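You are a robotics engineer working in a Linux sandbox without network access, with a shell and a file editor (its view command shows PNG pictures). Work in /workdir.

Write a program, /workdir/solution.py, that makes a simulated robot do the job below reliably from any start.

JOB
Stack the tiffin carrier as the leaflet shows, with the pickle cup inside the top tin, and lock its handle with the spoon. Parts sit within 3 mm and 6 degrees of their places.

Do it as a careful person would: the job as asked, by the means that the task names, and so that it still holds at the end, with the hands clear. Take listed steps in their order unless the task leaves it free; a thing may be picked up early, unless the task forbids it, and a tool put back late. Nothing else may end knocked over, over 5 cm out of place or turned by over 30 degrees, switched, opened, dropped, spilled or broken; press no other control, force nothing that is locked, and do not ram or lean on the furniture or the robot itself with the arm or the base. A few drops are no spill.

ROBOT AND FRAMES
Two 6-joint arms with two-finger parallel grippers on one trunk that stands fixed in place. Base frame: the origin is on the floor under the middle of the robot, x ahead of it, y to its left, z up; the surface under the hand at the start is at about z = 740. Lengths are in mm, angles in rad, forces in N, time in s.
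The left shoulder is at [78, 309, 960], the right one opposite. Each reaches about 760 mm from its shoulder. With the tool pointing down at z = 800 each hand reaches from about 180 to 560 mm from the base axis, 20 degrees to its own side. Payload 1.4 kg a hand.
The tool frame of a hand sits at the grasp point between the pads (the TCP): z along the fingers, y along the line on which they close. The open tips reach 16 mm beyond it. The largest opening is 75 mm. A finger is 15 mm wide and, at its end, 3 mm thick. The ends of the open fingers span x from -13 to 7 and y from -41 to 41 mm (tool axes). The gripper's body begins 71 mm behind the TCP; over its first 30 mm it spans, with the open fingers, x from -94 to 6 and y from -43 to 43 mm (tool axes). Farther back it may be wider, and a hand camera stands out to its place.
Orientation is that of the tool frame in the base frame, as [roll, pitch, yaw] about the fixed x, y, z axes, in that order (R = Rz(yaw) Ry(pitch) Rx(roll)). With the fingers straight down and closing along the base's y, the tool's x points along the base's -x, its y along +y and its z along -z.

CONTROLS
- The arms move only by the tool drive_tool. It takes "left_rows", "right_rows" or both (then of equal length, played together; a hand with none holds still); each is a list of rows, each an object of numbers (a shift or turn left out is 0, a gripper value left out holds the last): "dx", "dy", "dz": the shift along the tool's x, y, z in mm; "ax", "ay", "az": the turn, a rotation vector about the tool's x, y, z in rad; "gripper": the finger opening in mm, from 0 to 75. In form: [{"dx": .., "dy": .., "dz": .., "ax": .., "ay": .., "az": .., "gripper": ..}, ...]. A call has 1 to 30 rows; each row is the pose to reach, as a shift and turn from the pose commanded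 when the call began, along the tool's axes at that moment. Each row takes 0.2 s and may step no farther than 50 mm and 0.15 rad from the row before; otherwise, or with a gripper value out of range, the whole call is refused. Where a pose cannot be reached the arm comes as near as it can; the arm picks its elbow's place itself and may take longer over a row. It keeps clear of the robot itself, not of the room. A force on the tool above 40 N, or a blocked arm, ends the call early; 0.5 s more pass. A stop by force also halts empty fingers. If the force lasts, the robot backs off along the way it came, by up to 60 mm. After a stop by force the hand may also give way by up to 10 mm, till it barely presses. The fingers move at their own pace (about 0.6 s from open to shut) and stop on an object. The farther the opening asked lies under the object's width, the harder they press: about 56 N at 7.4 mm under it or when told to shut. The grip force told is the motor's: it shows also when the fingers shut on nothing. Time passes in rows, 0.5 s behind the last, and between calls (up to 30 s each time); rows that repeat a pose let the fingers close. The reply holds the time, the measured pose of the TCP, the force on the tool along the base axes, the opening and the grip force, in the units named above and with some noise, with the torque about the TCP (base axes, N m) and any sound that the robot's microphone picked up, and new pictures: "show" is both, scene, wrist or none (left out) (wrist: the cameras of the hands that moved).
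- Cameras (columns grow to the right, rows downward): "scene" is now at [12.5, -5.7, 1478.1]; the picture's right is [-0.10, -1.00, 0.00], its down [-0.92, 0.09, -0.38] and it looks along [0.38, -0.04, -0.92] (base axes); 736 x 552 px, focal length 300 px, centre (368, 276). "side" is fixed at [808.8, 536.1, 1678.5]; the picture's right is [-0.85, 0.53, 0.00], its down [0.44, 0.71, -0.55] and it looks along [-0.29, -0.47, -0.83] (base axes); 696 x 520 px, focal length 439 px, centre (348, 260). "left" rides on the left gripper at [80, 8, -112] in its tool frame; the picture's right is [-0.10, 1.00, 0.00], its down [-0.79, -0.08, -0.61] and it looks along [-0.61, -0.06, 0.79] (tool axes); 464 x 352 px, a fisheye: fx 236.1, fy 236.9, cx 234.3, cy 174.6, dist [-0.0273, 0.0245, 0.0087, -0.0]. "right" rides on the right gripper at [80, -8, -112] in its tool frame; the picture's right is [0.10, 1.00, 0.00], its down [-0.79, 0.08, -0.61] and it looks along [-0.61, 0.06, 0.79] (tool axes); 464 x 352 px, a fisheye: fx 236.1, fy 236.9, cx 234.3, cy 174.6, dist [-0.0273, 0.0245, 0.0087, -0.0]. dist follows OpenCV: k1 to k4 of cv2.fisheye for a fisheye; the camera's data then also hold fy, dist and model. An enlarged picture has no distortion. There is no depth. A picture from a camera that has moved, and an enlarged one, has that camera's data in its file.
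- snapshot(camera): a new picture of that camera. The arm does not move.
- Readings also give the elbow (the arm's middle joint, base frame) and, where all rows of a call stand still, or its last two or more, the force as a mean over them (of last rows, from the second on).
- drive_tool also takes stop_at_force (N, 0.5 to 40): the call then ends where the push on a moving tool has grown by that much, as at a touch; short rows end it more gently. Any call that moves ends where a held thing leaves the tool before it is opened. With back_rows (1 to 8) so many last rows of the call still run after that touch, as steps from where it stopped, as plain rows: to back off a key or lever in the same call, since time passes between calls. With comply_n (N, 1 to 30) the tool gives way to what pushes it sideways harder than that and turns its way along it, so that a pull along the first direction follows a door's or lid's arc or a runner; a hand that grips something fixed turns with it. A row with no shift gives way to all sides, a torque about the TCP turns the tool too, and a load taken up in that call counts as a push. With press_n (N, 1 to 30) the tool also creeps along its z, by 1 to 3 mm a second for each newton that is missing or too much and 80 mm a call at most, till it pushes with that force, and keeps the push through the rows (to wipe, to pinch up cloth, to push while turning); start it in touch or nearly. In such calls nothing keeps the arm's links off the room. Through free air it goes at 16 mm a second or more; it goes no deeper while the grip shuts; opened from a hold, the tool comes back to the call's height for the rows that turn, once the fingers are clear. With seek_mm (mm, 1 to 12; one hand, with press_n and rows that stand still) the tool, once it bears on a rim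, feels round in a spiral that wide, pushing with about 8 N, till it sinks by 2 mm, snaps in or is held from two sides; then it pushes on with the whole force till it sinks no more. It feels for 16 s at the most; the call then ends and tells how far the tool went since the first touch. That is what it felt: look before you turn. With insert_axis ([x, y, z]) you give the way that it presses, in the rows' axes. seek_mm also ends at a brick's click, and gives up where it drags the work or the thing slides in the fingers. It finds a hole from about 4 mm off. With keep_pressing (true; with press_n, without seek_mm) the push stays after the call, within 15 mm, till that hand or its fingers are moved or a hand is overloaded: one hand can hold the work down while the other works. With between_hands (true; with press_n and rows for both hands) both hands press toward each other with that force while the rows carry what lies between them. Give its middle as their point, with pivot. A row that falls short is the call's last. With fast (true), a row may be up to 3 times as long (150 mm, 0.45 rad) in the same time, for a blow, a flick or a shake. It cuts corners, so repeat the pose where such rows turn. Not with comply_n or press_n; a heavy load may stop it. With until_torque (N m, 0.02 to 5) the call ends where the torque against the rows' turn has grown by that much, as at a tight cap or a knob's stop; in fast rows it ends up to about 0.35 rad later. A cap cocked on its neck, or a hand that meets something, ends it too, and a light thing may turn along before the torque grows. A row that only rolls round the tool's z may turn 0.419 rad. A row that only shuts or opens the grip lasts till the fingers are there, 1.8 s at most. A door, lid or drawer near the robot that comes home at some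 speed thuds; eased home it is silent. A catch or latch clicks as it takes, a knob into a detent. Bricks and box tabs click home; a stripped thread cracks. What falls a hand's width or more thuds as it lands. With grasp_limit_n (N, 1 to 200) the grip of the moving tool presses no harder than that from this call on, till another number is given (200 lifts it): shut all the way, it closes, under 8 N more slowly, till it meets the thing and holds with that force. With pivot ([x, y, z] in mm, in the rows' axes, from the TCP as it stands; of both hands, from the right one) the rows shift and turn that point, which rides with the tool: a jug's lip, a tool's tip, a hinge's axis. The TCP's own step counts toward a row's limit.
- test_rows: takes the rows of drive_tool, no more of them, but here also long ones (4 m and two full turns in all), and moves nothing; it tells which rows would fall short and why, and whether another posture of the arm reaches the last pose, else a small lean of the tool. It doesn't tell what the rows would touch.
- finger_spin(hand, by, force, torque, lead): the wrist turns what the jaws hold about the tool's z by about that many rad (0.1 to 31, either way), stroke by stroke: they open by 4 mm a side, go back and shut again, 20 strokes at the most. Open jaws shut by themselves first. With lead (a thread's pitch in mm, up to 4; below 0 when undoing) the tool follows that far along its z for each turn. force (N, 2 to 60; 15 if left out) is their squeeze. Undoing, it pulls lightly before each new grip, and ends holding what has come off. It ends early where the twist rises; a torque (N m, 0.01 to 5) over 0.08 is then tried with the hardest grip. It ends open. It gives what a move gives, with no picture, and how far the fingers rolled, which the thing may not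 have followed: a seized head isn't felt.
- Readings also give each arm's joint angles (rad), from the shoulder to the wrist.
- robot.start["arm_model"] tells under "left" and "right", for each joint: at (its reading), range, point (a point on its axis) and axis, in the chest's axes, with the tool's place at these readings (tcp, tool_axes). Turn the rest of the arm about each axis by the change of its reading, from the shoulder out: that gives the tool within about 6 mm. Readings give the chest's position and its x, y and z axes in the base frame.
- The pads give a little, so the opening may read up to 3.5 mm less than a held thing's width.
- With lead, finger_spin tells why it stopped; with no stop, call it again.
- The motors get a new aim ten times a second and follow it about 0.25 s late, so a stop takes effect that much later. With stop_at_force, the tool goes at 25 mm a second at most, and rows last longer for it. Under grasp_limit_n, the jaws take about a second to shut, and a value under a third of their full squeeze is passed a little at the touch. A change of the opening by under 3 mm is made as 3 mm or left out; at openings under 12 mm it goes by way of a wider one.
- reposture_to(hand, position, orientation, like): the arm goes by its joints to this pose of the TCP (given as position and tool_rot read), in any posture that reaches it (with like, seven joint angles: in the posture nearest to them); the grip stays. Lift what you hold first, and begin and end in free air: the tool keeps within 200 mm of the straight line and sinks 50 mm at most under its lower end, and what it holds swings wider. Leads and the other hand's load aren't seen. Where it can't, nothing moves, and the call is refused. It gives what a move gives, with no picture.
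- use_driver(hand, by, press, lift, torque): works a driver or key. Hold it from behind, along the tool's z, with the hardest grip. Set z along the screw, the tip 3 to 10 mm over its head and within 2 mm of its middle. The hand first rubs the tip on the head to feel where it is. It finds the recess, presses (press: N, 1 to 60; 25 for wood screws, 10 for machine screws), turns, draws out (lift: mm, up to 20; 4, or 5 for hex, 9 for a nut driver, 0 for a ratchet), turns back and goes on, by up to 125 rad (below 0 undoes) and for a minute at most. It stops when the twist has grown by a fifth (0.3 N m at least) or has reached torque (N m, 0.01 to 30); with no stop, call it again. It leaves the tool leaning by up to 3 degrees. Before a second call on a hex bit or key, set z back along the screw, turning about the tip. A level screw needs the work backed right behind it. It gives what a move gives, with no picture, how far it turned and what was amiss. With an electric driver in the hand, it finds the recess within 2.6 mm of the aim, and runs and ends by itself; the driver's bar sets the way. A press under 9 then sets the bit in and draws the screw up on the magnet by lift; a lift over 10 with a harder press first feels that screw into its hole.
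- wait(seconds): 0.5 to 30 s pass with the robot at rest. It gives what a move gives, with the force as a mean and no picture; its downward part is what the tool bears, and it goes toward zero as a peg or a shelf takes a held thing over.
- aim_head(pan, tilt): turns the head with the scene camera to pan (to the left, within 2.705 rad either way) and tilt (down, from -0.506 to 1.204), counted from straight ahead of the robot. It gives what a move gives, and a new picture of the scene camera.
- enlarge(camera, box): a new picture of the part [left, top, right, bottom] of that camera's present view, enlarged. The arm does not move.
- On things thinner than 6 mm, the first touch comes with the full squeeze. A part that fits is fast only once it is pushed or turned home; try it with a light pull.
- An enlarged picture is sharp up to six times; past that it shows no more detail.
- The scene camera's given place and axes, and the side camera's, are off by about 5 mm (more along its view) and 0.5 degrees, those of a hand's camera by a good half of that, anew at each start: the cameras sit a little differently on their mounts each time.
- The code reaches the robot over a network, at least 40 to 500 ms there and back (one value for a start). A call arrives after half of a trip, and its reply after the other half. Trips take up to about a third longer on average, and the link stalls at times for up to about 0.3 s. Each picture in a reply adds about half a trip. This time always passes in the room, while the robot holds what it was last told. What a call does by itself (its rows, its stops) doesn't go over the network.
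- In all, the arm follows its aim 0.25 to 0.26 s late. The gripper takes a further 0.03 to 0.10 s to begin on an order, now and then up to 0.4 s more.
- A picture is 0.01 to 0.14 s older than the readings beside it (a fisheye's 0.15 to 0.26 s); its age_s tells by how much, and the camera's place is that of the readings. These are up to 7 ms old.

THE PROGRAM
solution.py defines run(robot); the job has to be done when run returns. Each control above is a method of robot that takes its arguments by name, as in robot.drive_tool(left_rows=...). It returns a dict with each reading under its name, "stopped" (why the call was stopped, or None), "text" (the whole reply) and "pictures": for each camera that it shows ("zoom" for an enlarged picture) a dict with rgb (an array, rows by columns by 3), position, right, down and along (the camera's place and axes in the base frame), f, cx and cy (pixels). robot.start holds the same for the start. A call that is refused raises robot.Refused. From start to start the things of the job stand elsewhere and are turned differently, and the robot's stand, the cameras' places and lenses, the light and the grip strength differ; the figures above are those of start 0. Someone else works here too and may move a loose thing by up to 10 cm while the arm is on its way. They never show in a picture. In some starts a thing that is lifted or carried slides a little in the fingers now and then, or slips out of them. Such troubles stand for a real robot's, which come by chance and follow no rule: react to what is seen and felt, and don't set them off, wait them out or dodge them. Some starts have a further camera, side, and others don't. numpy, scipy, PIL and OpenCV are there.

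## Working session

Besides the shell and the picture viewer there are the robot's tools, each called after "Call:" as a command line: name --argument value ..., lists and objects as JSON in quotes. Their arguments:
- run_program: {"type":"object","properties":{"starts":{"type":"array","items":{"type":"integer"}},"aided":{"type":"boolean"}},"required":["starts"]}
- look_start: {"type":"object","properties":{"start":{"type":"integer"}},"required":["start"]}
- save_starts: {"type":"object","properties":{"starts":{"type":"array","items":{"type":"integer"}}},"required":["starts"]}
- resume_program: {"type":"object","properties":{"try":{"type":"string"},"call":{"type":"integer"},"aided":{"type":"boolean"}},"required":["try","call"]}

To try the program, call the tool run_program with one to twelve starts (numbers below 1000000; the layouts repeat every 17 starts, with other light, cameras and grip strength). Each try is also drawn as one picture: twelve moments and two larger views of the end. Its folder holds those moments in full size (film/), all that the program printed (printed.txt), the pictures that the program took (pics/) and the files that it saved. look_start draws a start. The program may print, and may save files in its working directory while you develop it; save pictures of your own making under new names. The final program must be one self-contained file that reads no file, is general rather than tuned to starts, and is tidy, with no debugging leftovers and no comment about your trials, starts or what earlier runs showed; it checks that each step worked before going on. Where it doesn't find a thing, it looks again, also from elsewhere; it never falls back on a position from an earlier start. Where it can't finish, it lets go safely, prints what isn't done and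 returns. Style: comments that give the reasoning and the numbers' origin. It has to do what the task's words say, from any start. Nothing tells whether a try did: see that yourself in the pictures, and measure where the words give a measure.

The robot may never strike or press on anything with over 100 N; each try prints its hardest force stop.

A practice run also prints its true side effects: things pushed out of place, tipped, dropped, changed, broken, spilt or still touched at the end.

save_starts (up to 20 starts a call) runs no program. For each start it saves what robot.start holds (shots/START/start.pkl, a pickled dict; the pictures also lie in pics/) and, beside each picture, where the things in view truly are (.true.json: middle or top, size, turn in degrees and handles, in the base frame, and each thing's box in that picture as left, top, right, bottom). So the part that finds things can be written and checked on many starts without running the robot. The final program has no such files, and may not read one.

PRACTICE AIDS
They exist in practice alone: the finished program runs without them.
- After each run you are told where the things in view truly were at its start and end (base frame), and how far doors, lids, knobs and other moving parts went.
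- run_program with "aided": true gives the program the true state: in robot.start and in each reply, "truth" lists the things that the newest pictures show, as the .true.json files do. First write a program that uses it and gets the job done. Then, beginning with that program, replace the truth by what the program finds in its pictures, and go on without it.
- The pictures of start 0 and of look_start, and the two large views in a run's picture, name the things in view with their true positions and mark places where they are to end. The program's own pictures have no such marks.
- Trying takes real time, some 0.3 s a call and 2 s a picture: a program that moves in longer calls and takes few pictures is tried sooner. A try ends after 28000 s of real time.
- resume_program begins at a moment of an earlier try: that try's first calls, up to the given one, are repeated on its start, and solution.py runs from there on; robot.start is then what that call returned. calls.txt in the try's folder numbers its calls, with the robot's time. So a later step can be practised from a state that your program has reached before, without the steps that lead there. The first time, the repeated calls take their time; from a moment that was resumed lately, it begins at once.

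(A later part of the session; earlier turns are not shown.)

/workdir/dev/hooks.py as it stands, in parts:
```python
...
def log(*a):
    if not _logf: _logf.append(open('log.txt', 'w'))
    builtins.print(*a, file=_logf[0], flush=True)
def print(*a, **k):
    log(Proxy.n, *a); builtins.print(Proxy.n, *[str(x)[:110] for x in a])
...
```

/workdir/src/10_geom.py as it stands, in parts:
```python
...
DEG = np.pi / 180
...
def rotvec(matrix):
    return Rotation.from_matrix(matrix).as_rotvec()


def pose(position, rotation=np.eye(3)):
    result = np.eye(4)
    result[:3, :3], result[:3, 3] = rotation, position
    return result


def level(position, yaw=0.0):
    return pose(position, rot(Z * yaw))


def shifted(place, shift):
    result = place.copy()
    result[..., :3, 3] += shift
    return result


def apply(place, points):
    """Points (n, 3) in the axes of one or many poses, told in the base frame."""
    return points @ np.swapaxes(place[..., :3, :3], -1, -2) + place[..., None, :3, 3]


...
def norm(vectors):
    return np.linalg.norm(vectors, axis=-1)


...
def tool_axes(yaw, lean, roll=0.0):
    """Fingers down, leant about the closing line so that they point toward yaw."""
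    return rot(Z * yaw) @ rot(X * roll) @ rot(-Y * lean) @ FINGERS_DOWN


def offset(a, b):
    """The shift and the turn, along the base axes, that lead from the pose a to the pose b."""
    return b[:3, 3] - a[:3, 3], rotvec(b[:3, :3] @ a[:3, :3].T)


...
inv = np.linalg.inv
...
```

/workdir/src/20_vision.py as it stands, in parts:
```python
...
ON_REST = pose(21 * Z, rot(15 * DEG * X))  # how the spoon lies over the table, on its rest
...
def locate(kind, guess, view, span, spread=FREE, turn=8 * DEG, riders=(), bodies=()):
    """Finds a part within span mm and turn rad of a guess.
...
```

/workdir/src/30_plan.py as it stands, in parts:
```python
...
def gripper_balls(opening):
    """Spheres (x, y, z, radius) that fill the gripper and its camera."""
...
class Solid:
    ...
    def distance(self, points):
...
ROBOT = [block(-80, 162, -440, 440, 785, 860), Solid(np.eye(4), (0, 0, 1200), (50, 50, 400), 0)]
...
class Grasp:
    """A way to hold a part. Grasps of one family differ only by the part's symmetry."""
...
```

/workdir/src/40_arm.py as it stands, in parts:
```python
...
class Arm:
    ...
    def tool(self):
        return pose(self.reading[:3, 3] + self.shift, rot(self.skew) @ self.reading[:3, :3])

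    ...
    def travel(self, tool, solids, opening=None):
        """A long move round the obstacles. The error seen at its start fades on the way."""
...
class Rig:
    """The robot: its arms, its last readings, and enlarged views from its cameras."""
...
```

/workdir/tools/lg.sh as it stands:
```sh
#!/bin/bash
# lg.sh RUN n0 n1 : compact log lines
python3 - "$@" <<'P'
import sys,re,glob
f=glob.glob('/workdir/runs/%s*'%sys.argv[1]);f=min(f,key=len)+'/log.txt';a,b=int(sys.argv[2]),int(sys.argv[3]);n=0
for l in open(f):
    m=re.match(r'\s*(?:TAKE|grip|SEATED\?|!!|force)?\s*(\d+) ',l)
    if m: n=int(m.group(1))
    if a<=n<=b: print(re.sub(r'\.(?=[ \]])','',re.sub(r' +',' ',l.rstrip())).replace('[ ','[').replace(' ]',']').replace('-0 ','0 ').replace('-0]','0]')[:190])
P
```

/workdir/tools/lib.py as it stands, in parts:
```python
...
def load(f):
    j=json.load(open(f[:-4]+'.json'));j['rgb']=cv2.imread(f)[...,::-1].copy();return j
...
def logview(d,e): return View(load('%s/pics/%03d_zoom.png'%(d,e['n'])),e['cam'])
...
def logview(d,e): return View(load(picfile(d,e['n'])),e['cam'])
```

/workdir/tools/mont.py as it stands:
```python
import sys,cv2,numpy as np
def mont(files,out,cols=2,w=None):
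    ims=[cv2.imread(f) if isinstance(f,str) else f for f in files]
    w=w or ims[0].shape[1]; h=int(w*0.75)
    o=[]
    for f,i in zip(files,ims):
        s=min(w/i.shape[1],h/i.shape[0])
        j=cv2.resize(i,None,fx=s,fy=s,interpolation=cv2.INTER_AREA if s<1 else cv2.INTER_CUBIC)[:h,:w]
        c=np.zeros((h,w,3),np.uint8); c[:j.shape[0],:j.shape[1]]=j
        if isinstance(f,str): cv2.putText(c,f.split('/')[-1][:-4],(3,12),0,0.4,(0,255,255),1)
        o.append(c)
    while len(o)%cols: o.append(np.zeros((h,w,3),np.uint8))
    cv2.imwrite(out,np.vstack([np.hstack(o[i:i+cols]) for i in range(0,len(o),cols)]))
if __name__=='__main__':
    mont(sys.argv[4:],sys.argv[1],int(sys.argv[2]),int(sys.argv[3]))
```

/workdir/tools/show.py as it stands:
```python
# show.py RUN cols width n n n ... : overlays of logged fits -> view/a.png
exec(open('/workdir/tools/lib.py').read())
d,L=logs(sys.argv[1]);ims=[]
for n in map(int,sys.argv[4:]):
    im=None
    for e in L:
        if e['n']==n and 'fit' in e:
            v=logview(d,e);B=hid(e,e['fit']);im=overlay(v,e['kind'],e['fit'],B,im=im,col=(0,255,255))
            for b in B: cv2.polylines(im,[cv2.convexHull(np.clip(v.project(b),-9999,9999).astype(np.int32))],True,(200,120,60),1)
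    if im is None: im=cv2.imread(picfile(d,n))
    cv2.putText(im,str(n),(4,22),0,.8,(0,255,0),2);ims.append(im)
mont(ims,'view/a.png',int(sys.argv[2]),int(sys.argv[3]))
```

```bash
cd /workdir && cat > tools/t_seat.py <<'E'
exec(open('/workdir/tools/lib.py').read())
for d in sorted(glob.glob('runs/0[123]*')):
    if not os.path.exists(d+'/log.pkl'): continue
    L=pickle.load(open(d+'/log.pkl','rb'));o=[];last=None
    for e in L:
        if isinstance(e,dict) and e.get('who')=='examine' and e['kind']=='lid' and e['guess'][2,3]>760 and e.get('truth') and 'k' in e:
            T=min((t for t in e['truth'] if t['name']=='tin lid'),key=lambda t:norm(np.array(t['centre'])-e['guess'][:3,3]-[0,0,10]))
            key=(T['centre'][2],T['tilt'],round(T['centre'][0]/6))
            if key==last or norm(np.array(T['centre'])-e['guess'][:3,3]-[0,0,10])>35: continue
            last=key
            try: v=logview(d,e)
            except Exception: continue
            r=[]
            for k in('lid','lid on tin'):
                f=locate(k,e['guess'],v,*e['a'],**e['k']);r.append('%.2f dz%.1f t%.1f'%(f.share,f.place[2,3]-T['centre'][2]+10,norm(offset(e['guess'],f.place)[1][:2])/DEG))
            print(d[5:],e['n'],'T',T['centre'][2]-10,T['tilt'],'|',' | '.join(r))
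E
python3 tools/t_seat.py 2>&1 | tail -50; tools/lg.sh 034_start13 298 324 | cut -c1-250
```

```text
015_start10 378 T 783.0 1 | 1.00 dz-0.7 t1.3 | 0.96 dz-0.6 t1.2
015_start10 424 T 782.0 3 | 1.00 dz-0.8 t2.9 | 0.97 dz-0.5 t2.7
015_start12 165 T 782.0 2 | 1.00 dz-1.0 t2.2 | 0.97 dz-0.9 t2.1
015_start12 215 T 780.0 3 | 0.99 dz-1.6 t3.4 | 0.97 dz-1.3 t3.2
015_start12 320 T 780.0 3 | 0.99 dz-1.3 t3.0 | 0.95 dz-1.0 t2.9
015_start12 384 T 780.0 2 | 0.99 dz-2.2 t2.7 | 0.93 dz-1.9 t2.5
015_start12 434 T 780.0 2 | 0.98 dz-2.2 t2.9 | 0.93 dz-1.9 t2.8
015_start12 492 T 779.0 2 | 0.99 dz-1.3 t2.9 | 0.95 dz-1.0 t2.9
021_start10 148 T 775.0 0 | 0.99 dz-0.2 t0.5 | 0.99 dz0.1 t0.2
021_start10 227 T 822.0 0 | 0.99 dz-0.5 t0.3 | 0.94 dz-0.2 t0.3
021_start12 152 T 775.0 0 | 1.00 dz-1.2 t0.3 | 0.99 dz-0.8 t0.2
021_start12 237 T 822.0 0 | 0.98 dz-0.7 t0.2 | 0.96 dz-0.8 t0.4
021_start3 191 T 775.0 0 | 0.99 dz-1.3 t0.4 | 0.97 dz-1.1 t0.3
021_start3 330 T 822.0 0 | 0.96 dz-0.2 t0.1 | 0.95 dz-0.6 t0.3
024_start10 427 T 868.0 0 | 0.99 dz0.2 t0.2 | 0.96 dz0.5 t0.3
034_start0 228 T 775.0 0 | 0.98 dz0.1 t0.1 | 0.98 dz0.1 t0.1
034_start0 337 T 822.0 0 | 0.98 dz-0.8 t0.0 | 0.98 dz-0.8 t0.3
034_start0 563 T 868.0 0 | 0.90 dz3.5 t1.6 | 0.98 dz0.9 t0.1
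034_start0 607 T 868.0 0 | 0.89 dz2.9 t1.7 | 0.97 dz0.2 t0.1
034_start0 696 T 868.0 0 | 0.90 dz2.8 t1.7 | 0.98 dz0.1 t0.1
034_start0 781 T 868.0 0 | 0.93 dz0.9 t0.1 | 0.96 dz0.7 t0.1
034_start13 193 T 775.0 0 | 1.00 dz-0.6 t0.1 | 0.99 dz-0.4 t0.2
034_start13 279 T 822.0 0 | 0.88 dz1.8 t1.8 | 1.00 dz-0.8 t0.2
034_start13 324 T 822.0 0 | 0.89 dz1.3 t2.2 | 0.98 dz-0.0 t0.3
034_start13 436 T 822.0 0 | 0.90 dz1.4 t1.9 | 0.99 dz-0.6 t0.3
034_start13 589 T 822.0 0 | 0.88 dz1.7 t2.4 | 0.98 dz0.1 t0.2
034_start13 768 T 868.0 0 | 0.85 dz3.3 t2.1 | 0.99 dz0.8 t0.4
034_start15 206 T 775.0 0 | 1.00 dz0.2 t0.0 | 0.96 dz0.3 t0.1
034_start15 289 T 822.0 0 | 0.99 dz-0.3 t0.1 | 0.97 dz-0.1 t0.1
034_start15 477 T 868.0 0 | 1.00 dz0.3 t0.1 | 0.97 dz0.4 t0.1
034_start2 204 T 775.0 0 | 0.95 dz-0.4 t0.1 | 0.96 dz-0.2 t0.4
034_start2 278 T 822.0 0 | 0.99 dz-0.5 t0.1 | 0.98 dz-0.7 t0.2
034_start2 396 T 868.0 0 | 0.85 dz1.5 t1.8 | 0.94 dz-0.9 t0.1
034_start2 416 T 868.0 0 | 0.87 dz1.5 t1.8 | 0.95 dz-1.0 t0.1
034_start2 630 T 868.0 0 | 0.88 dz2.0 t1.8 | 0.97 dz-0.6 t0.2
034_start2 652 T 868.0 0 | 0.88 dz2.0 t1.8 | 0.98 dz-0.6 t0.2
034_start4 157 T 775.0 0 | 0.99 dz0.1 t0.1 | 0.98 dz0.2 t0.2
034_start4 231 T 822.0 0 | 0.89 dz2.6 t2.2 | 0.94 dz-0.2 t0.3
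034_start4 274 T 822.0 0 | 0.88 dz2.5 t2.1 | 0.94 dz-0.4 t0.3
034_start4 446 T 868.0 0 | 1.00 dz0.1 t0.1 | 0.97 dz0.0 t0.3
034_start6 205 T 775.0 0 | 1.00 dz-0.1 t0.1 | 0.99 dz0.0 t0.2
034_start6 329 T 822.0 0 | 0.86 dz2.1 t1.7 | 0.95 dz-0.1 t0.2
034_start6 721 T 868.0 0 | 0.88 dz2.8 t2.0 | 0.99 dz0.0 t0.1
034_start8 192 T 775.0 0 | 0.99 dz-0.3 t0.1 | 0.98 dz0.1 t0.2
034_start8 288 T 822.0 0 | 1.00 dz-0.7 t0.1 | 0.96 dz-0.7 t0.1
034_start8 489 T 868.0 0 | 1.00 dz0.1 t0.2 | 0.98 dz0.1 t0.3
034_start9 161 T 775.0 0 | 1.00 dz0.3 t0.2 | 0.96 dz0.2 t0.2
034_start9 249 T 822.0 0 | 0.87 dz3.3 t1.7 | 0.97 dz0.4 t0.3
034_start9 402 T 868.0 0 | 0.98 dz0.9 t0.1 | 0.97 dz0.6 t0.2
 298 examine lid 0.90/0.90 [373 -0.8 823.9] t1.8 y-93 d[-0.3 0.2 2.3] r[0.6 -1.9 0] F[1 1 1] T 373 -10 822 y79 t0
SEATED? 298 3 lid [-0.3 0.2 2.3] [0.6 -1.9 0]
 -> False
TAKE 298 t=454 lid left [373 -0.8 823.9] -> [373.3 -1.1 821.6] lean 30 cost 5.4 None
 300 sight_part lid 0.81/0.76 [377 -0.6 820] t2.8 y-93 d[4 0.2 -3.9] r[2.3 1.4 0.1] F[-2 3 -1] T 373 -10 822 y79 t0
 302 sight_part lid 0.77/0.67 [372.2 -1.5 824] t1.7 y-93 d[-0.8 -0.7 0.1] r[0 0.1 0] F[-2 3 1] T 373 -10 822 y79 t0
 305 sight_part lid 0.69/0.52 [371.8 -2.1 823.9] t1.9 y-93 d[-1.2 -1.2 0] r[0 -0.1 0] F[3 -3 0] T 373 -10 822 y79 t0
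 307 sight_part lid 0.70/0.51 [373.5 0 823.3] t2.0 y-93 d[0.5 0.8 -0.6] r[0.3 0 0] F[-3 3 0] T 373 -10 822 y79 t0
 grip 308 0 -> 18.4 shift [-4.5 4.1 3.4] skew [-2.6 -1.3 -0.1] sag [-1.2 -1.8 1.9 -2.5 2 1.6] F [-0.7 0 0]
 force 309 [0.5 0.2 24.1] [363.7, -0.6, 833.9]
 !! 310 None ["left hand out of reach, approached as far as the arm can: row 3 (row 3: the arm would meet the robot's body; short by 5.0 mm and 0.017 rad)"]
 force 310 [-1.3 1.4 29.5] [363.7, 0.6, 832.6]
310 Trying again: the left arm was stopped: out of reach
 force 311 [0 0 28.7] [362.3, -1.6, 831.0]
 grip 311 36 -> 35.6 shift [-4.5 4.1 3.4] skew [-2.6 -1.3 -0.1] sag [-1.2 -1.8 1.9 -2.5 2 1.6] F [0 0 28.7]
 316 examine frame 0.21/0.15 [383.7 18.7 739.8] t0.1 y-83 d[10.7 19.1 0] r[0.1 0 10] F[1 2 0] T 336 16 740 y-105 t0
 318 examine frame 0.03/0.02 [266.4 385.2 740] t0.0 y-29 d[8.4 -9.8 0] r[0 0 -29.3] F[1 2 0] T 336 16 740 y-105 t0
 319 examine frame 0.32/0.05 [104.8 -422.3 740] t0.0 y-67 d[14.8 -10.3 0] r[0 0 -67.1] F[1 2 0] T 336 16 740 y-105 t0
 320 examine frame 0.26/0.07 [100.4 415.2 740] t0.0 y-29 d[10.4 -12.8 0] r[0 0 -29.4] F[1 2 0] T 336 16 740 y-105 t0
 321 examine frame 0.20/0.09 [83 524.8 740] t0.0 y-30 d[-7 0.8 0] r[0 0 -29.5] F[1 2 0] T 336 16 740 y-105 t0
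 322 examine frame 0.17/0.13 [690.5 -476.1 740] t0.0 y60 d[18.5 7.9 0] r[0 0 59.8] F[1 2 0] T 336 16 740 y-105 t0
 323 examine frame 0.84/0.63 [337.3 24.7 740] t0.2 y75 d[-1.7 -1.3 0] r[0.1 0.2 75.4] F[1 2 0] T 336 16 740 y-105 t0
 324 examine lid 0.89/0.89 [336.3 26.6 823.3] t2.0 y-105 d[-1.1 2.6 1.6] r[0.6 -2.1 0] F[1 2 0] T 336 18 822 y67 t0
SEATED? 324 3 lid [-1.1 2.6 1.6] [0.6 -2.1 0]
 -> False
TAKE 324 t=489 lid left [336.3 26.6 823.3] -> [337.4 24 821.7] lean 10 cost 4.0 None
```

```bash
cd /workdir; grep -h -A2 '!!' runs/034_start{0,2,4}/log.txt | grep -v "^--" | cut -c1-330 | head -60; for s in 6 8 9; do echo == $s; grep -h '!!' runs/034_start$s/log.txt | cut -c1-260 | head -7; done
```

```text
   !! 179 stopped in row 7 (right hand): the held thing left the tool; the commanded pose is now the measured one ['stopped in row 7 (right hand): the held thing left the tool; the commanded pose is now the measured one']
179 Trying again: the right arm was stopped: stopped in row 7 (right hand): the held thing left the tool; the commanded pose is now the measured one
   grip 180 36 -> 36.0 shift [ 0.  0. -0.] skew [-0.  0. -0.] sag [-1.1 -1.3 -1.3  0.4  1.1 -1.2] F [ 0.2 -0.6 -0.8]
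   !! 600 stopped in row 5 (left hand): the arm was blocked; the commanded pose is now the measured one ['stopped in row 5 (left hand): the arm was blocked; the commanded pose is now the measured one']
600 Trying again: the left arm was stopped: stopped in row 5 (left hand): the arm was blocked; the commanded pose is now the measured one
   grip 601 36 -> 36.3 shift [ 2.5  8.1 -1.7] skew [ 0.2 -0.9  0. ] sag [  6.   11.8 -18.5   8.   -0.3   3.2] F [-1.7  1.5  1.8]
   !! 623 stopped in row 5 (right hand): the arm was blocked; the commanded pose is now the measured one ['stopped in row 5 (right hand): the arm was blocked; the commanded pose is now the measured one']
623 Trying again: the right arm was stopped: stopped in row 5 (right hand): the arm was blocked; the commanded pose is now the measured one
   grip 624 36 -> 36.3 shift [ 7.1 -6.4 -6.7] skew [-4.9  0.7 -0.1] sag [-7.4 12.9 -6.6  9.8 13.7 -8.1] F [-0.5 -1.9  3.4]
   !! 689 stopped in row 4 (left hand): the arm was blocked; the commanded pose is now the measured one ['stopped in row 4 (left hand): the arm was blocked; the commanded pose is now the measured one']
689 Trying again: the left arm was stopped: stopped in row 4 (left hand): the arm was blocked; the commanded pose is now the measured one
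   grip 690 36 -> 36.3 shift [ 3.4  9.  -2. ] skew [ 0.3 -1.1  0. ] sag [-4.9 13.4 -0.5  2.8  7.2 -3.2] F [-1.9  0.8  1.4]
   !! 710 stopped in row 5 (right hand): the arm was blocked; the commanded pose is now the measured one ['stopped in row 5 (right hand): the arm was blocked; the commanded pose is now the measured one']
710 Trying again: the right arm was stopped: stopped in row 5 (right hand): the arm was blocked; the commanded pose is now the measured one
   grip 711 36 -> 36.3 shift [ 6.2 -5.  -6.8] skew [-4.9  0.8 -0.1] sag [ 2.6  2.7 -4.6  4.6 -3.8  2.9] F [-0.1 -1.6  1.9]
   !! 774 stopped in row 5 (right hand): the arm was blocked; the commanded pose is now the measured one ['stopped in row 5 (right hand): the arm was blocked; the commanded pose is now the measured one']
774 Trying again: the right arm was stopped: stopped in row 5 (right hand): the arm was blocked; the commanded pose is now the measured one
   grip 775 36 -> 36.3 shift [ 6.1 -5.6 -6.5] skew [-5.   0.7 -0.1] sag [-2.   8.8  2.7  2.3 -5.6 -1. ] F [-2.  -2.5  1. ]
   !! 623 stopped in row 4 (left hand): the arm was blocked; the commanded pose is now the measured one ['stopped in row 4 (left hand): the arm was blocked; the commanded pose is now the measured one']
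623 Trying again: the left arm was stopped: stopped in row 4 (left hand): the arm was blocked; the commanded pose is now the measured one
   grip 624 36 -> 36.4 shift [-10.1  -9.6   2.2] skew [-1.1 -2.7 -0. ] sag [-1.1  0.1 -6.2  0.9  0.9 -0.7] F [0.4 1.9 0.8]
   !! 267 None ["right hand out of reach, approached as far as the arm can: row 4 (row 4: the arm would meet the robot's body; short by 9.0 mm and 0.035 rad)"]
   force 267 [ 0.6  0.8 30. ] [363.4, -3.5, 834.4]
267 Trying again: the right arm was stopped: out of reach
   !! 268 stopped in row 1 (right hand): the force on the tool passed its limit at 48 N (the readings are from after the stop); the commanded pose is now the measured one ['stopped in row 1 (right hand): the force on the tool passed its limit at 48 N (the readings are from after the stop); the commanded pose is now the measured 
   grip 268 36 -> 30.9 shift [ 0.1 -1.5 -3.1] skew [-3.4 -1.4 -0.1] sag [-1.3 -2.8 -0.8 -3.4  1.4  1.1] F [ 0.  -4.9  7.1]
 273 examine    frame  0.88/0.64 [381.   0. 740.] t0.2 y-89 d[-0.6  0.5  0. ] r[ 0.  -0.  -0.2] F[ 2 -1  1] T 381 -6 740 y-89 t0
   !! 289 None ["left hand out of reach, approached as far as the arm can: row 2 (row 2: the arm would meet the robot's body; short by 4.0 mm and 0.017 rad)"]
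   force 289 [ 1.5 -2.3 25.1] [361.0, -16.9, 835.1]
289 Trying again: the left arm was stopped: out of reach
   !! 290 stopped in row 1 (left hand): the force on the tool passed its limit at 48 N (the readings are from after the stop); the commanded pose is now the measured one ['stopped in row 1 (left hand): the force on the tool passed its limit at 48 N (the readings are from after the stop); the commanded pose is now the measured on
   grip 290 36 -> 26.5 shift [ 3.  17.7 -3.8] skew [ 3.4 -1.   0.1] sag [-6.1 -4.  -8.1  6.8  4.   5.8] F [-4.   4.2  9.2]
 295 examine    frame  0.90/0.66 [381.3  -3.1 740. ] t0.1 y-88 d[ 0.2 -3.1  0. ] r[-0.  -0.   0.5] F[0 0 0] T 381 -9 740 y-89 t0
== 6
   !! 816 None ["right hand out of reach, approached as far as the arm can: row 25 (row 25: the arm would meet the robot's body; short by 9.0 mm and 0.0 rad)"]
   !! 834 None ["right hand out of reach, approached as far as the arm can: row 23 (row 23: the arm would meet the robot's body; short by 10.0 mm and 0.0 rad)"]
   !! 856 None ["right hand out of reach, approached as far as the arm can: row 25 (row 25: the arm would meet the robot's body; short by 17.0 mm and 0.0 rad)"]
   !! 879 None ["right hand out of reach, approached as far as the arm can: row 25 (row 25: the arm would meet the robot's body; short by 16.0 mm and 0.0 rad)"]
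   !! 901 None ["right hand out of reach, approached as far as the arm can: row 25 (row 25: the arm would meet the robot's body; short by 17.0 mm and 0.0 rad)"]
   !! 923 None ["right hand out of reach, approached as far as the arm can: row 26 (row 26: the arm would meet the robot's body; short by 19.0 mm and 0.0 rad)"]
   !! 945 None ["right hand out of reach, approached as far as the arm can: row 25 (row 25: the arm would meet the robot's body; short by 11.0 mm and 0.0 rad)"]
== 8
   !! 557 None ["right hand out of reach, approached as far as the arm can: row 25 (row 25: the arm would meet the robot's body; short by 8.0 mm and 0.0 rad)"]
   !! 574 None ["right hand out of reach, approached as far as the arm can: row 25 (row 25: the arm would meet the robot's body; short by 5.0 mm and 0.0 rad)"]
   !! 591 None ["right hand out of reach, approached as far as the arm can: row 24 (row 24: the arm would meet the robot's body; short by 7.0 mm and 0.0 rad)"]
   !! 607 None ["right hand out of reach, approached as far as the arm can: row 24 (row 24: the arm would meet the robot's body; short by 19.0 mm and 0.0 rad)"]
   !! 623 None ["right hand out of reach, approached as far as the arm can: row 25 (row 25: the arm would meet the robot's body; short by 11.0 mm and 0.0 rad)"]
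   !! 640 None ["right hand out of reach, approached as far as the arm can: row 24 (row 24: the arm would meet the robot's body; short by 9.0 mm and 0.0 rad)"]
   !! 656 None ["right hand out of reach, approached as far as the arm can: row 25 (row 25: the arm would meet the robot's body; short by 11.0 mm and 0.0 rad)"]
== 9
   !! 460 None ['right hand out of reach, approached as far as the arm can: row 13 (row 13: the arm would meet the other arm; short by 19.0 mm and 0.0 rad)']
   !! 463 None ['right hand out of reach, approached as far as the arm can: row 2 (row 2: the arm would meet the other arm; short by 23.0 mm and 0.0 rad)']
   !! 466 None ['right hand out of reach, approached as far as the arm can: row 2 (row 2: the arm would meet the other arm; short by 19.0 mm and 0.0 rad)']
   !! 467 None ['right hand out of reach, approached as far as the arm can: row 2 (row 2: the arm would meet the other arm; short by 4.0 mm and 0.0 rad)']
   !! 470 None ['right hand out of reach, approached as far as the arm can: row 2 (row 2: the arm would meet the other arm; short by 21.0 mm and 0.017 rad)']
   !! 474 None ['right hand out of reach, approached as far as the arm can: row 2 (row 2: the arm would meet the other arm; short by 20.0 mm and 0.0 rad)']
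   !! 477 None ['right hand out of reach, approached as far as the arm can: row 2 (row 2: the arm would meet the other arm; short by 6.0 mm and 0.0 rad)']
```

```bash
cd /workdir && cat mk.sh; for s in 6 8 15 9; do grep "TAKE.*spoon" runs/034_start$s/log.txt | cut -c1-120; done; cat > exp/e27.py <<'E'

def _run(robot):
    import re
    rig=Rig(robot);arm=rig.arms['right'];out=[]
    arm.travel(pose((330,-20,930),tool_axes(80*DEG,20*DEG)),ROBOT,15)
    for y,yaw in ((0,-105),(210,-90)):
      for roll in (-15,-30,-37.5,-45,-52.5):
        for lean in (0,10,20,30):
          g=Grasp('spoon',0,X*18,4.5,np.pi,lean*DEG,0,-roll*DEG)
          for k in (0,2):
            T=level((290,y,740),yaw*DEG)@ON_REST@g.tool@g.way_in[k]
            P=np.array([T,shifted(T,-150*X)])
            rows=[dict(zip(("dx","dy","dz","ax","ay","az"),np.r_[s[:3,3],rotvec(s[:3,:3])].tolist())) for s in inv(arm.aim)@P]
            t=robot.test_rows(right_rows=rows)['text'];out.append((y,yaw,roll,lean,k,T,t))
    pickle.dump(out,open('rows.pkl','wb'));print(out[5][-1])
E
./mk.sh exp/e27.py
```

```text
#!/bin/bash
# mk.sh [extra dev files]: solution.py = src + dev hooks (+extras); mk.sh final: src only
cd /workdir
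if [ "$1" = final ]; then cat src/*.py > solution.py; else cat src/*.py dev/hooks.py "$@" > solution.py; fi
python3 -c "import solution"
TAKE 815 t=1270 spoon right [187.4 -16.6 761. ] -> [ 450.  -274.   744.5] lean 10 cost 6.4 -15
TAKE 833 t=1298 spoon right [187.2 -15.7 761. ] -> [ 378.  -274.   744.5] lean 0 cost 6.5 -15
TAKE 855 t=1333 spoon right [179.2   8.5 761. ] -> [ 378.  -274.   744.5] lean 0 cost 10.7 -15
TAKE 878 t=1371 spoon right [179.4   8.6 761. ] -> [ 378.  -274.   744.5] lean 0 cost 12.0 -15
TAKE 900 t=1408 spoon right [179.7   8.1 761. ] -> [ 378.  -274.   744.5] lean 0 cost 13.3 -15
TAKE 922 t=1444 spoon right [179.    8.3 761. ] -> [ 378.  -274.   744.5] lean 0 cost 15.3 -15
TAKE 944 t=1481 spoon right [178.7   8.7 761. ] -> [ 378.  -274.   744.5] lean 0 cost 17.0 -15
TAKE 556 t=820 spoon right [177.  220.7 761. ] -> [348.1 -79.2 899.2] lean 30 cost 5.5 -15
TAKE 573 t=848 spoon right [178.  221.2 761. ] -> [348.1 -79.2 899.2] lean 30 cost 6.5 -15
TAKE 590 t=875 spoon right [177.9 220.2 761. ] -> [348.1 -79.2 899.3] lean 20 cost 6.5 -15
TAKE 606 t=900 spoon right [177.6 217.8 761. ] -> [348.1 -79.2 899.3] lean 20 cost 7.7 -15
TAKE 622 t=925 spoon right [176.9 219.3 761. ] -> [348.  -79.2 899.4] lean 30 cost 8.6 -15
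TAKE 639 t=952 spoon right [177.7 218.4 761. ] -> [348.  -79.2 899.4] lean 20 cost 9.2 -15
TAKE 655 t=978 spoon right [177.4 219.1 761. ] -> [348.  -79.2 899.5] lean 30 cost 9.8 -15
TAKE 544 t=878 spoon right [202.2  50.8 761. ] -> [ 363.  -175.   898.9] lean 0 cost 4.6 -7.5
TAKE 548 t=878 spoon right [202.2  50.8 761. ] -> [ 362.9 -175.   899. ] lean 0 cost 6.1 -7.5
TAKE 562 t=896 spoon right [202.8  51.9 761. ] -> [ 362.9 -175.   899. ] lean 0 cost 6.3 -15
TAKE 576 t=911 spoon right [202.6  51.  761. ] -> [ 362.9 -174.9  899.1] lean 0 cost 7.5 -7.5
TAKE 590 t=926 spoon right [202.6  51.8 761. ] -> [ 362.9 -175.   899.1] lean 0 cost 7.8 -15
TAKE 604 t=941 spoon right [202.6  52.1 761. ] -> [ 362.8 -174.9  899.2] lean 0 cost 9.0 -7.5
TAKE 618 t=956 spoon right [202.9  51.5 761. ] -> [ 362.8 -175.   899.2] lean 0 cost 9.3 -15
TAKE 442 t=850 spoon right [207.7  95.2 761. ] -> [375.  -87.  899.2] lean 20 cost 1.3 -7.5
```

Call:
run_program --starts '[8]' --aided true

```text
start 8: the program ran to its end; ended at 9 s after 84 calls; force stops 0; side effects: none; picture: runs/035_start8/film.png
truly, at the start (base frame, mm): tiffin frame middle [434.0, 162.0, 829.0], turned 177.0 degrees; tiffin tin middle [532.0, 370.0, 764.0], turned -74.0 degrees; tin lid middle [354.0, 348.0, 750.0], turned 49.0 degrees; tiffin tin middle [540.0, -25.0, 764.0], turned 90.0 degrees; tin lid middle [305.0, 3.0, 750.0], turned -83.0 degrees; tiffin tin middle [513.0, 593.0, 764.0], turned 115.0 degrees; tin lid middle [466.0, -208.0, 750.0], turned 125.0 degrees; pickle cup middle [342.0, 532.0, 752.0], turned -148.0 degrees; carrying handle middle [285.0, 165.0, 763.0], turned -116.0 degrees; locking spoon middle [181.0, 210.0, 761.0], turned -90.0 degrees; spoon rest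 middle [181.0, 215.0, 752.0], turned -90.0 degrees
truly, at the end (base frame, mm): tiffin frame middle [434.0, 162.0, 829.0], turned 177.0 degrees; tiffin tin middle [532.0, 370.0, 764.0], turned -74.0 degrees; tin lid middle [354.0, 348.0, 750.0], turned 49.0 degrees; tiffin tin middle [540.0, -25.0, 764.0], turned 90.0 degrees; tin lid middle [305.0, 3.0, 750.0], turned -83.0 degrees; tiffin tin middle [513.0, 593.0, 764.0], turned 115.0 degrees; tin lid middle [466.0, -208.0, 750.0], turned 125.0 degrees; pickle cup middle [342.0, 532.0, 752.0], turned -148.0 degrees; carrying handle middle [285.0, 165.0, 763.0], turned -116.0 degrees; locking spoon middle [181.0, 210.0, 761.0], turned -90.0 degrees; spoon rest middle [181.0, 215.0, 752.0], turned -90.0 degrees
84 right hand would fall short: row 2 (row 2: the arm would meet the robot's body; short by 75.0 mm and 0.0 rad; 
 cpu 1
```

```bash
cd /workdir && cat > tools/t_rows.py <<'E'
exec(open('/workdir/tools/lib.py').read())
import re
O=pickle.load(open('runs/035_start8/rows.pkl','rb'));B=gripper_balls(15)
print(O[5][-1])
for y,yaw,roll,lean,k,T,t in O:
    m=re.findall(r'row (\d): ([^;]*); short by ([\d.]+)',t)
    xs=np.arange(0,150);g=np.array([ (ROBOT[0].distance(apply(shifted(T,-x*X),B[:,:3]))-B[:,3]) for x in xs]);i=np.argmax(g.min(1)<0) if g.min()<0 else 149
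    b=B[g[i].argmin()]
    print(y,roll,lean,k,'robot:',[(r,w[-9:],140+float(s)) for r,w,s in m],'mine',290-i,b, apply(shifted(T,-i*X),b[None,:3])[0])
E
python3 tools/t_rows.py | cut -c1-170
```

```text
right hand would fall short: row 2 (row 2: the arm would meet the robot's body; short by 75.0 mm and 0.0 rad; no clear posture reaches the last pose from here)
0 -15 0 0 robot: [('2', "ot's body", 196.0)] mine 190 [ -5.7  18.2 -44.   10.7] [168.4 -10.1 868. ]
0 -15 0 2 robot: [('2', "ot's body", 207.0)] mine 209 [ -5.  30. -79.  14.] [175.9  -7.7 851.5]
0 -15 10 0 robot: [('2', "ot's body", 199.0)] mine 193 [ -3.2  15.7 -32.    8.2] [170.  -25.1 856.7]
0 -15 10 2 robot: [('2', "ot's body", 211.0)] mine 212 [ -5.  30. -79.  14.] [175.  -22.1 851.8]
0 -15 20 0 robot: [('2', "ot's body", 205.0)] mine 198 [ -5.7  18.2 -44.   10.7] [168.8 -38.8 868. ]
0 -15 20 2 robot: [('2', "ot's body", 215.0)] mine 225 [  89.    0. -124.   25.] [ 186.3 -144.6  859.3]
0 -15 30 0 robot: [('2', "ot's body", 210.0)] mine 204 [ -5.7  18.2 -44.   10.7] [170.9 -53.1 865.3]
0 -15 30 2 robot: [('2', "ot's body", 218.0)] mine 229 [  89.    0. -124.   25.] [ 186.7 -157.8  835.7]
0 -30 0 0 robot: [('2', "ot's body", 172.0)] mine 167 [ 2.   9.3 13.   3. ] [164.9 -23.3 811.7]
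0 -30 0 2 robot: [('2', "ot's body", 185.0)] mine 185 [ -5.  30. -79.  14.] [175.5 -14.1 856.2]
0 -30 10 0 robot: [('2', "ot's body", 175.0)] mine 168 [ -3.2  15.7 -32.    8.2] [169.5 -31.7 857.5]
0 -30 10 2 robot: [('2', "ot's body", 188.0)] mine 189 [ -5.  30. -79.  14.] [175.7 -28.5 856.5]
0 -30 20 0 robot: [('2', "ot's body", 180.0)] mine 172 [ -3.2  15.7 -32.    8.2] [169.9 -44.2 856.7]
0 -30 20 2 robot: [('2', "ot's body", 193.0)] mine 201 [  89.    0. -124.   25.] [ 186.8 -151.2  856. ]
0 -30 30 0 robot: [('2', "ot's body", 184.0)] mine 187 [  89.    0. -124.   25.] [ 171.5 -184.1  882.9]
0 -30 30 2 robot: [('2', "ot's body", 198.0)] mine 210 [  89.    0. -124.   25.] [ 186.4 -162.8  833.2]
0 -37.5 0 0 robot: [('2', "ot's body", 164.0)] mine 160 [ 2.   9.3 13.   3. ] [164.2 -25.  810.7]
0 -37.5 0 2 robot: [('2', "ot's body", 176.0)] mine 173 [  1.1  11.4 -11.    3.9] [165.4 -20.9 786.2]
0 -37.5 10 0 robot: [('2', "ot's body", 165.0)] mine 161 [ 2.   9.3 13.   3. ] [164.3 -29.3 811.2]
0 -37.5 10 2 robot: [('2', "ot's body", 179.0)] mine 177 [ -5.  30. -79.  14.] [175.8 -31.7 856.4]
0 -37.5 20 0 robot: [('2', "ot's body", 166.0)] mine 162 [ 2.   9.3 13.   3. ] [164.  -34.5 811.5]
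0 -37.5 20 2 robot: [('2', "ot's body", 184.0)] mine 189 [  89.    0. -124.   25.] [ 186.6 -154.4  851.8]
0 -37.5 30 0 robot: [('2', "ot's body", 170.0)] mine 180 [  89.    0. -124.   25.] [ 179.6 -188.1  877.6]
0 -37.5 30 2 robot: [('2', "ot's body", 188.0)] mine 201 [  89.    0. -124.   25.] [ 186.4 -165.2  830.1]
0 -45 0 0 robot: [('2', "ot's body", 159.0)] mine 154 [ 2.   9.3 13.   3. ] [164.4 -26.7 808.9]
0 -45 0 2 robot: [('2', "ot's body", 174.0)] mine 170 [  1.1  11.4 -11.    3.9] [165.6 -21.7 786.2]
0 -45 10 0 robot: [('2', "ot's body", 158.0)] mine 155 [ 2.   9.3 13.   3. ] [164.5 -31.  809.3]
0 -45 10 2 robot: [('2', "ot's body", 173.0)] mine 170 [  1.1  11.4 -11.    3.9] [165.  -24.7 786.4]
0 -45 20 0 robot: [('2', "ot's body", 160.0)] mine 156 [ 2.   9.3 13.   3. ] [164.3 -36.1 809.7]
0 -45 20 2 robot: [('2', "ot's body", 176.0)] mine 178 [  89.    0. -124.   25.] [ 186.7 -157.3  846.2]
0 -45 30 0 robot: [('2', "ot's body", 162.0)] mine 170 [  89.    0. -124.   25.] [ 183.9 -192.   870.3]
0 -45 30 2 robot: [('2', "ot's body", 179.0)] mine 193 [  89.    0. -124.   25.] [ 186.8 -167.5  825.7]
0 -52.5 0 0 robot: [('2', "ot's body", 153.0)] mine 148 [ 2.   9.3 13.   3. ] [164.3 -28.2 806.3]
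0 -52.5 0 2 robot: [('2', "ot's body", 169.0)] mine 167 [  1.1  11.4 -11.    3.9] [165.8 -22.6 785.8]
0 -52.5 10 0 robot: [('2', "ot's body", 154.0)] mine 149 [ 2.   9.3 13.   3. ] [164.5 -32.6 806.7]
0 -52.5 10 2 robot: [('2', "ot's body", 169.0)] mine 167 [  1.1  11.4 -11.    3.9] [165.1 -25.5 786. ]
0 -52.5 20 0 robot: [('2', "ot's body", 156.0)] mine 150 [ 2.   9.3 13.   3. ] [164.3 -37.7 807. ]
0 -52.5 20 2 robot: [('2', "ot's body", 172.0)] mine 168 [  1.1  11.4 -11.    3.9] [164.9 -28.6 785.6]
0 -52.5 30 0 robot: [('2', "ot's body", 156.0)] mine 159 [  89.    0. -124.   25.] [ 186.2 -195.5  861.2]
0 -52.5 30 2 robot: [('2', "ot's body", 174.0)] mine 185 [  89.    0. -124.   25.] [ 186.7 -169.6  820.3]
210 -15 0 0 robot: [('1', 's posture', 199.0)] mine 187 [-66.7  18.2 -44.   10.7] [168.8 255.6 868. ]
210 -15 0 2 robot: [('1', 's posture', 197.0)] mine 205 [-83.  30. -79.  14.] [175.  271.9 851.5]
210 -15 10 0 robot: [('1', 's posture', 159.0)] mine 186 [ -5.7  18.2 -44.   10.7] [167.8 180.2 868.9]
210 -15 10 2 robot: [('1', 's posture', 152.0)] mine 205 [-51.8  30.  -79.   14. ] [175.  225.2 859.9]
210 -15 20 0 robot: [('2', "ot's body", 191.0)] mine 187 [ -5.7  18.2 -44.   10.7] [168.8 165.  868. ]
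210 -15 20 2 robot: [('2', "ot's body", 203.0)] mine 205 [-36.2  30.  -79.   14. ] [175.  193.3 859.9]
210 -15 30 0 robot: [('2', "ot's body", 193.0)] mine 189 [ -5.7  18.2 -44.   10.7] [170.8 150.2 865.3]
210 -15 30 2 robot: [('2', "ot's body", 203.0)] mine 205 [-36.2  30.  -79.   14. ] [175.  177.6 859.4]
210 -30 0 0 robot: [('1', 'shoulder)', 225.0)] mine 161 [-6.7  9.3 13.   3. ] [165.  195.7 811.7]
210 -30 0 2 robot: [('1', 'shoulder)', 225.0)] mine 181 [-83.  30. -79.  14.] [175.4 271.9 856.2]
210 -30 10 0 robot: [('1', 'shoulder)', 194.0)] mine 160 [ 2.   9.3 13.   3. ] [164.1 182.5 812.2]
210 -30 10 2 robot: [('1', 's posture', 190.0)] mine 181 [ -5.  30. -79.  14.] [175.5 179.1 856.5]
210 -30 20 0 robot: [('1', 's posture', 149.0)] mine 160 [ 2.   9.3 13.   3. ] [164.2 177.2 812.5]
210 -30 20 2 robot: [('2', "ot's body", 180.0)] mine 182 [ -5.  30. -79.  14.] [175.8 164.  854. ]
210 -30 30 0 robot: [('2', "ot's body", 167.0)] mine 161 [ -3.2  15.7 -32.    8.2] [169.8 154.  854.6]
210 -30 30 2 robot: [('2', "ot's body", 182.0)] mine 183 [ -5.  30. -79.  14.] [175.4 150.6 848.7]
210 -37.5 0 0 robot: [('1', 'shoulder)', 238.0)] mine 154 [-6.7  9.3 13.   3. ] [164.6 195.7 810.7]
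210 -37.5 0 2 robot: [('1', 'shoulder)', 234.0)] mine 169 [-83.  30. -79.  14.] [175.9 271.9 856.1]
210 -37.5 10 0 robot: [('1', 'shoulder)', 211.0)] mine 154 [ 2.   9.3 13.   3. ] [164.8 182.5 811.2]
210 -37.5 10 2 robot: [('1', 's posture', 208.0)] mine 168 [ -5.  30. -79.  14.] [175.  179.1 856.4]
210 -37.5 20 0 robot: [('1', 's posture', 174.0)] mine 154 [ 2.   9.3 13.   3. ] [164.9 177.2 811.5]
210 -37.5 20 2 robot: [('1', 's posture', 163.0)] mine 169 [ -5.  30. -79.  14.] [175. 164. 854.]
210 -37.5 30 0 robot: [('2', "ot's body", 157.0)] mine 154 [ 2.   9.3 13.   3. ] [165.  172.  811.8]
210 -37.5 30 2 robot: [('2', "ot's body", 174.0)] mine 172 [ -5.  30. -79.  14.] [176.  150.6 849. ]
210 -45 0 0 robot: [('1', 'shoulder)', 251.0)] mine 148 [-6.7  9.3 13.   3. ] [165.  195.7 808.9]
210 -45 0 2 robot: [('1', 'shoulder)', 246.0)] mine 164 [-27.8  11.4 -11.    3.9] [165.4 216.7 786.2]
210 -45 10 0 robot: [('1', 'shoulder)', 226.0)] mine 147 [ 2.   9.3 13.   3. ] [164.2 182.5 809.3]
210 -45 10 2 robot: [('1', 's posture', 223.0)] mine 164 [  1.1  11.4 -11.    3.9] [165.5 184.9 786.4]
210 -45 20 0 robot: [('1', 'shoulder)', 193.0)] mine 147 [ 2.   9.3 13.   3. ] [164.4 177.2 809.7]
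210 -45 20 2 robot: [('1', 's posture', 185.0)] mine 164 [  1.1  11.4 -11.    3.9] [165.2 181.5 785.9]
210 -45 30 0 robot: [('1', 's posture', 146.0)] mine 147 [ 2.   9.3 13.   3. ] [164.5 172.  809.9]
210 -45 30 2 robot: [('2', "ot's body", 168.0)] mine 165 [  1.1  11.4 -11.    3.9] [165.5 179.3 784.8]
210 -52.5 0 0 robot: [('1', 'shoulder)', 263.0)] mine 141 [-6.7  9.3 13.   3. ] [164.1 195.7 806.3]
210 -52.5 0 2 robot: [('1', 'shoulder)', 259.0)] mine 161 [-27.8  11.4 -11.    3.9] [165.6 216.7 785.8]
210 -52.5 10 0 robot: [('1', 'shoulder)', 240.0)] mine 141 [ 2.   9.3 13.   3. ] [164.4 182.5 806.7]
210 -52.5 10 2 robot: [('1', 'shoulder)', 233.0)] mine 161 [  1.1  11.4 -11.    3.9] [165.8 184.9 786. ]
210 -52.5 20 0 robot: [('1', 'shoulder)', 210.0)] mine 141 [ 2.   9.3 13.   3. ] [164.6 177.2 807. ]
210 -52.5 20 2 robot: [('1', 's posture', 205.0)] mine 161 [  1.1  11.4 -11.    3.9] [165.5 181.5 785.6]
210 -52.5 30 0 robot: [('1', 's posture', 173.0)] mine 141 [ 2.   9.3 13.   3. ] [164.8 172.  807.2]
210 -52.5 30 2 robot: [('1', 's posture', 158.0)] mine 162 [  1.1  11.4 -11.    3.9] [165.6 179.3 784.5]
```

```bash
cd /workdir; tools/lg.sh 034_start15 370 440 | grep -v "in hand off" | sed -E 's/ r\[[^]]*\]//' | cut -c1-140
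```

```text
 372 examine frame 0.84/0.57 [380.9 -1.6 740.2] t0.2 y-92 d[-0.1 0 0.1] F[1 0 0] T 383 -5 740 y88 t0
 373 examine cup in tin 0.98/0.98 [382 -1.3 842.3] t0.8 y-92 d[0.6 0.5 -0.4] F[1 0 0]
SEATED? 373 5 cup [0.6 0.5 -0.4] [0.1 0.6 0]
 -> True
 375 examine spoon 0.27/0.27 [781 -493.6 744.5] t1.0 y-88 d[2.3 -1.7 0] F[1 0 0] T 203 42 761 y-113 t15
 376 examine spoon 0.32/0.32 [719 160.9 744.5] t1.0 y-173 d[-4.5 -3.6 0] F[1 0 0] T 203 42 761 y-113 t15
 377 examine spoon 0.36/0.21 [148.3 562.2 744.5] t1.0 y-102 d[-1.5 -7.1 0] F[1 0 0] T 203 42 761 y-113 t15
 378 examine spoon 0.17/0.17 [621.6 247.6 744.5] t1.0 y-81 d[-0.6 0.3 0] F[1 0 0] T 203 42 761 y-113 t15
TAKE 378 t=609 lid right [224.4 251.9 740] -> [381.6 -1.9 868.3] lean 30 cost 4.3 None
 381 sight_part lid 0.97/0.81 [220.2 269.6 757.1] t4.0 y0 d[-4.2 17.7 17.1] F[-1 -3 0] T 227 248 740 y-89 t0
 384 sight_part lid 0.97/0.82 [226.2 252.1 742.1] t0.2 y0 d[1.8 0.2 2.1] F[-2 -4 0] T 227 248 740 y-89 t0
 387 sight_part lid 0.94/0.71 [222.5 252.9 740] t0.0 y0 d[-1.9 1 0] F[-2 -4 0] T 227 248 740 y-89 t0
 grip 388 0 -> 18.9 shift [6.7 -15.1 -16.9] skew [-3.5 2.1 0] sag [0.8 -3.6 5.7 -7.6 0.3 -0.6] F [1.7 3 -0.6]
 390 sight_load lid 0.93/0.69 [227 250.3 763.6] t0.7 y0 d[0.1 0.4 0.1] F[0 0 -2] T 228 247 763 y-89 t1
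 392 sight_load lid 0.84/0.63 [444.1 -5.5 916.9] t0.4 y-42 d[-0.1 -0.1 0] F[0 0 1] T 442 -14 909 y-131 t4
 393 watch lid 0.93/0.50 [439.6 -10.4 908.9] t3.9 y-42 d[-4.5 -4.9 -8] F[0 0 1] T 442 -14 909 y-131 t4
 393 watch frame 0.85/0.58 [380.9 -1.7 740.2] t0.2 y-92 d[-0.1 0 0] F[0 0 1] T 383 -5 740 y88 t0
 395 watch lid 0.96/0.47 [408.3 -6.6 889.6] t1.0 y-42 d[1.1 -2.6 -1.4] F[3 2 0] T 411 -10 889 y-131 t1
 395 watch frame 0.86/0.58 [380.9 -1.7 740.2] t0.2 y-92 d[0.1 0 0] F[3 2 0] T 383 -5 740 y88 t0
 399 watch lid 0.95/0.46 [408.2 -2.4 893] t0.2 y-43 d[-0.4 1 -0.6] F[3 2 0] T 410 -6 893 y-131 t0
 399 watch frame 0.86/0.58 [380.9 -1.6 740.2] t0.2 y-92 d[0 0 0] F[3 2 0] T 383 -5 740 y88 t0
 401 watch lid 0.92/0.43 [382.3 -3.3 890] t0.9 y-42 d[0.5 -1.7 0.3] F[5 4 0] T 385 -7 890 y-131 t0
 401 watch frame 0.81/0.50 [380.9 -1.6 740.2] t0.2 y-92 d[0 0 0] F[5 4 0] T 383 -5 740 y88 t0
 405 watch lid 0.90/0.42 [381.4 0 891.2] t0.1 y-43 d[-1 1.6 -0.1] F[0 2 0] T 384 -3 891 y-131 t1
 405 watch frame 0.79/0.44 [380.9 -1.6 740.2] t0.2 y-92 d[0 0.1 0] F[0 2 0] T 383 -5 740 y88 t0
 407 watch lid 0.97/0.45 [382.5 -1.7 891.5] t0.2 y-42 d[0.8 -0.9 -0.1] F[0 0 0] T 385 -5 891 y-131 t1
 407 watch frame 0.82/0.51 [380.9 -1.6 740.2] t0.2 y-92 d[0 0 0] F[0 0 0] T 383 -5 740 y88 t0
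 409 watch lid 0.67/0.30 [376.2 -1.6 879.3] t1.2 y-42 d[-5.2 0.9 -1.4] F[-1 -2 0] T 384 -6 881 y-131 t0
 409 watch frame 0.79/0.43 [381.1 -1.7 740.2] t0.2 y-92 d[0.2 -0.1 0] F[-1 -2 0] T 383 -5 740 y88 t0
409 Trying again: the lid doesn't line up with its place
 grip 417 36 -> 35.9 shift [6.7 -15.1 -16.9] skew [-3.5 2.1 0] sag [1.2 -6.2 -4.3 -0.9 1 -0.2] F [-0.2 -0.6 0.8]
 422 examine frame 0.18/0.13 [362 16.7 740.2] t0.2 y-96 d[-19.1 18.3 0] F[1 -2 2] T 366 -100 740 y89 t0
 424 examine frame 0.77/0.57 [363.8 -97 740.2] t0.2 y89 d[0.8 0 0.2] F[1 -2 2] T 366 -100 740 y89 t0
 425 examine frame 0.17/0.05 [95 438.9 740] t0.0 y-4 d[5 -37.1 0] F[1 -2 2] T 366 -100 740 y89 t0
 426 examine frame 0.22/0.08 [99.7 -476.8 740] t0.1 y10 d[9.7 -7.8 0] F[1 -2 2] T 366 -100 740 y89 t0
 427 examine frame 0.11/0.02 [95 414 740] t0.0 y-1 d[5 13 0] F[1 -2 2] T 366 -100 740 y89 t0
 428 examine frame 0.00/0.00 [90 -391 740] t0.0 y0 d[0 0 0] F[1 -2 2] T 366 -100 740 y89 t0
 429 examine frame 0.12/0.04 [161.2 205 740] t0.0 y-42 d[-21.8 -7 0] F[1 -2 2] T 366 -100 740 y89 t0
 430 examine lid 0.61/0.61 [363.7 -98.3 864.8] t0.3 y-91 d[-0.9 -1.1 -3.4] F[1 -2 2] T 366 -101 822 y107 t0
 431 examine lid 0.61/0.61 [363.5 -98.3 865.1] t0.4 y-91 d[-1.1 -1 -25.1] F[1 -2 2] T 366 -101 822 y107 t0
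 433 examine lid 1.00/0.83 [224.8 254.2 740] t0.0 y0 d[-3.2 0.2 0] F[1 -2 2] T 227 250 740 y-88 t0
 434 examine spoon 0.27/0.27 [781 -493.6 744.5] t1.0 y-88 d[2.3 -1.7 0] F[1 -2 2] T 203 42 761 y-113 t15
 435 examine spoon 0.32/0.32 [719 160.9 744.5] t1.0 y-173 d[-4.4 -3.6 0] F[1 -2 2] T 203 42 761 y-113 t15
 436 examine spoon 0.18/0.18 [621.6 247.6 744.5] t1.0 y-81 d[-0.6 0.3 0] F[1 -2 2] T 203 42 761 y-113 t15
 437 examine spoon 0.37/0.21 [147.9 561.1 744.5] t1.0 y-102 d[-2 -8.2 0] F[1 -2 2] T 203 42 761 y-113 t15
TAKE 437 t=701 lid right [224.8 254.2 740] -> [364.5 -97.3 868.3] lean 38 cost 4.2 None
 440 sight_part lid 0.97/0.83 [220.9 272 758.2] t4.1 y0 d[-3.8 17.9 18.2] F[-2 -4 0] T 227 250 740 y-88 t0
```

```bash
cd /workdir && sed -n 409,423p runs/034_start15/calls.txt | cut -c1-220; python3 tools/show.py 034_start15 2 640 407 409 424 430; sed -n 20,40p runs/034_start15/printed.txt | cut -c1-200
```

```text
409 666.7 s enlarge
410 670.0 s drive_tool
411 675.9 s drive_tool
412 677.8 s drive_tool
413 680.2 s drive_tool
414 682.7 s drive_tool
415 685.2 s drive_tool
416 687.3 s drive_tool
417 689.0 s drive_tool
418 691.1 s drive_tool
419 693.2 s drive_tool
420 699.9 s drive_tool
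421 700.8 s drive_tool
422 701.0 s enlarge
423 701.4 s snapshot
```

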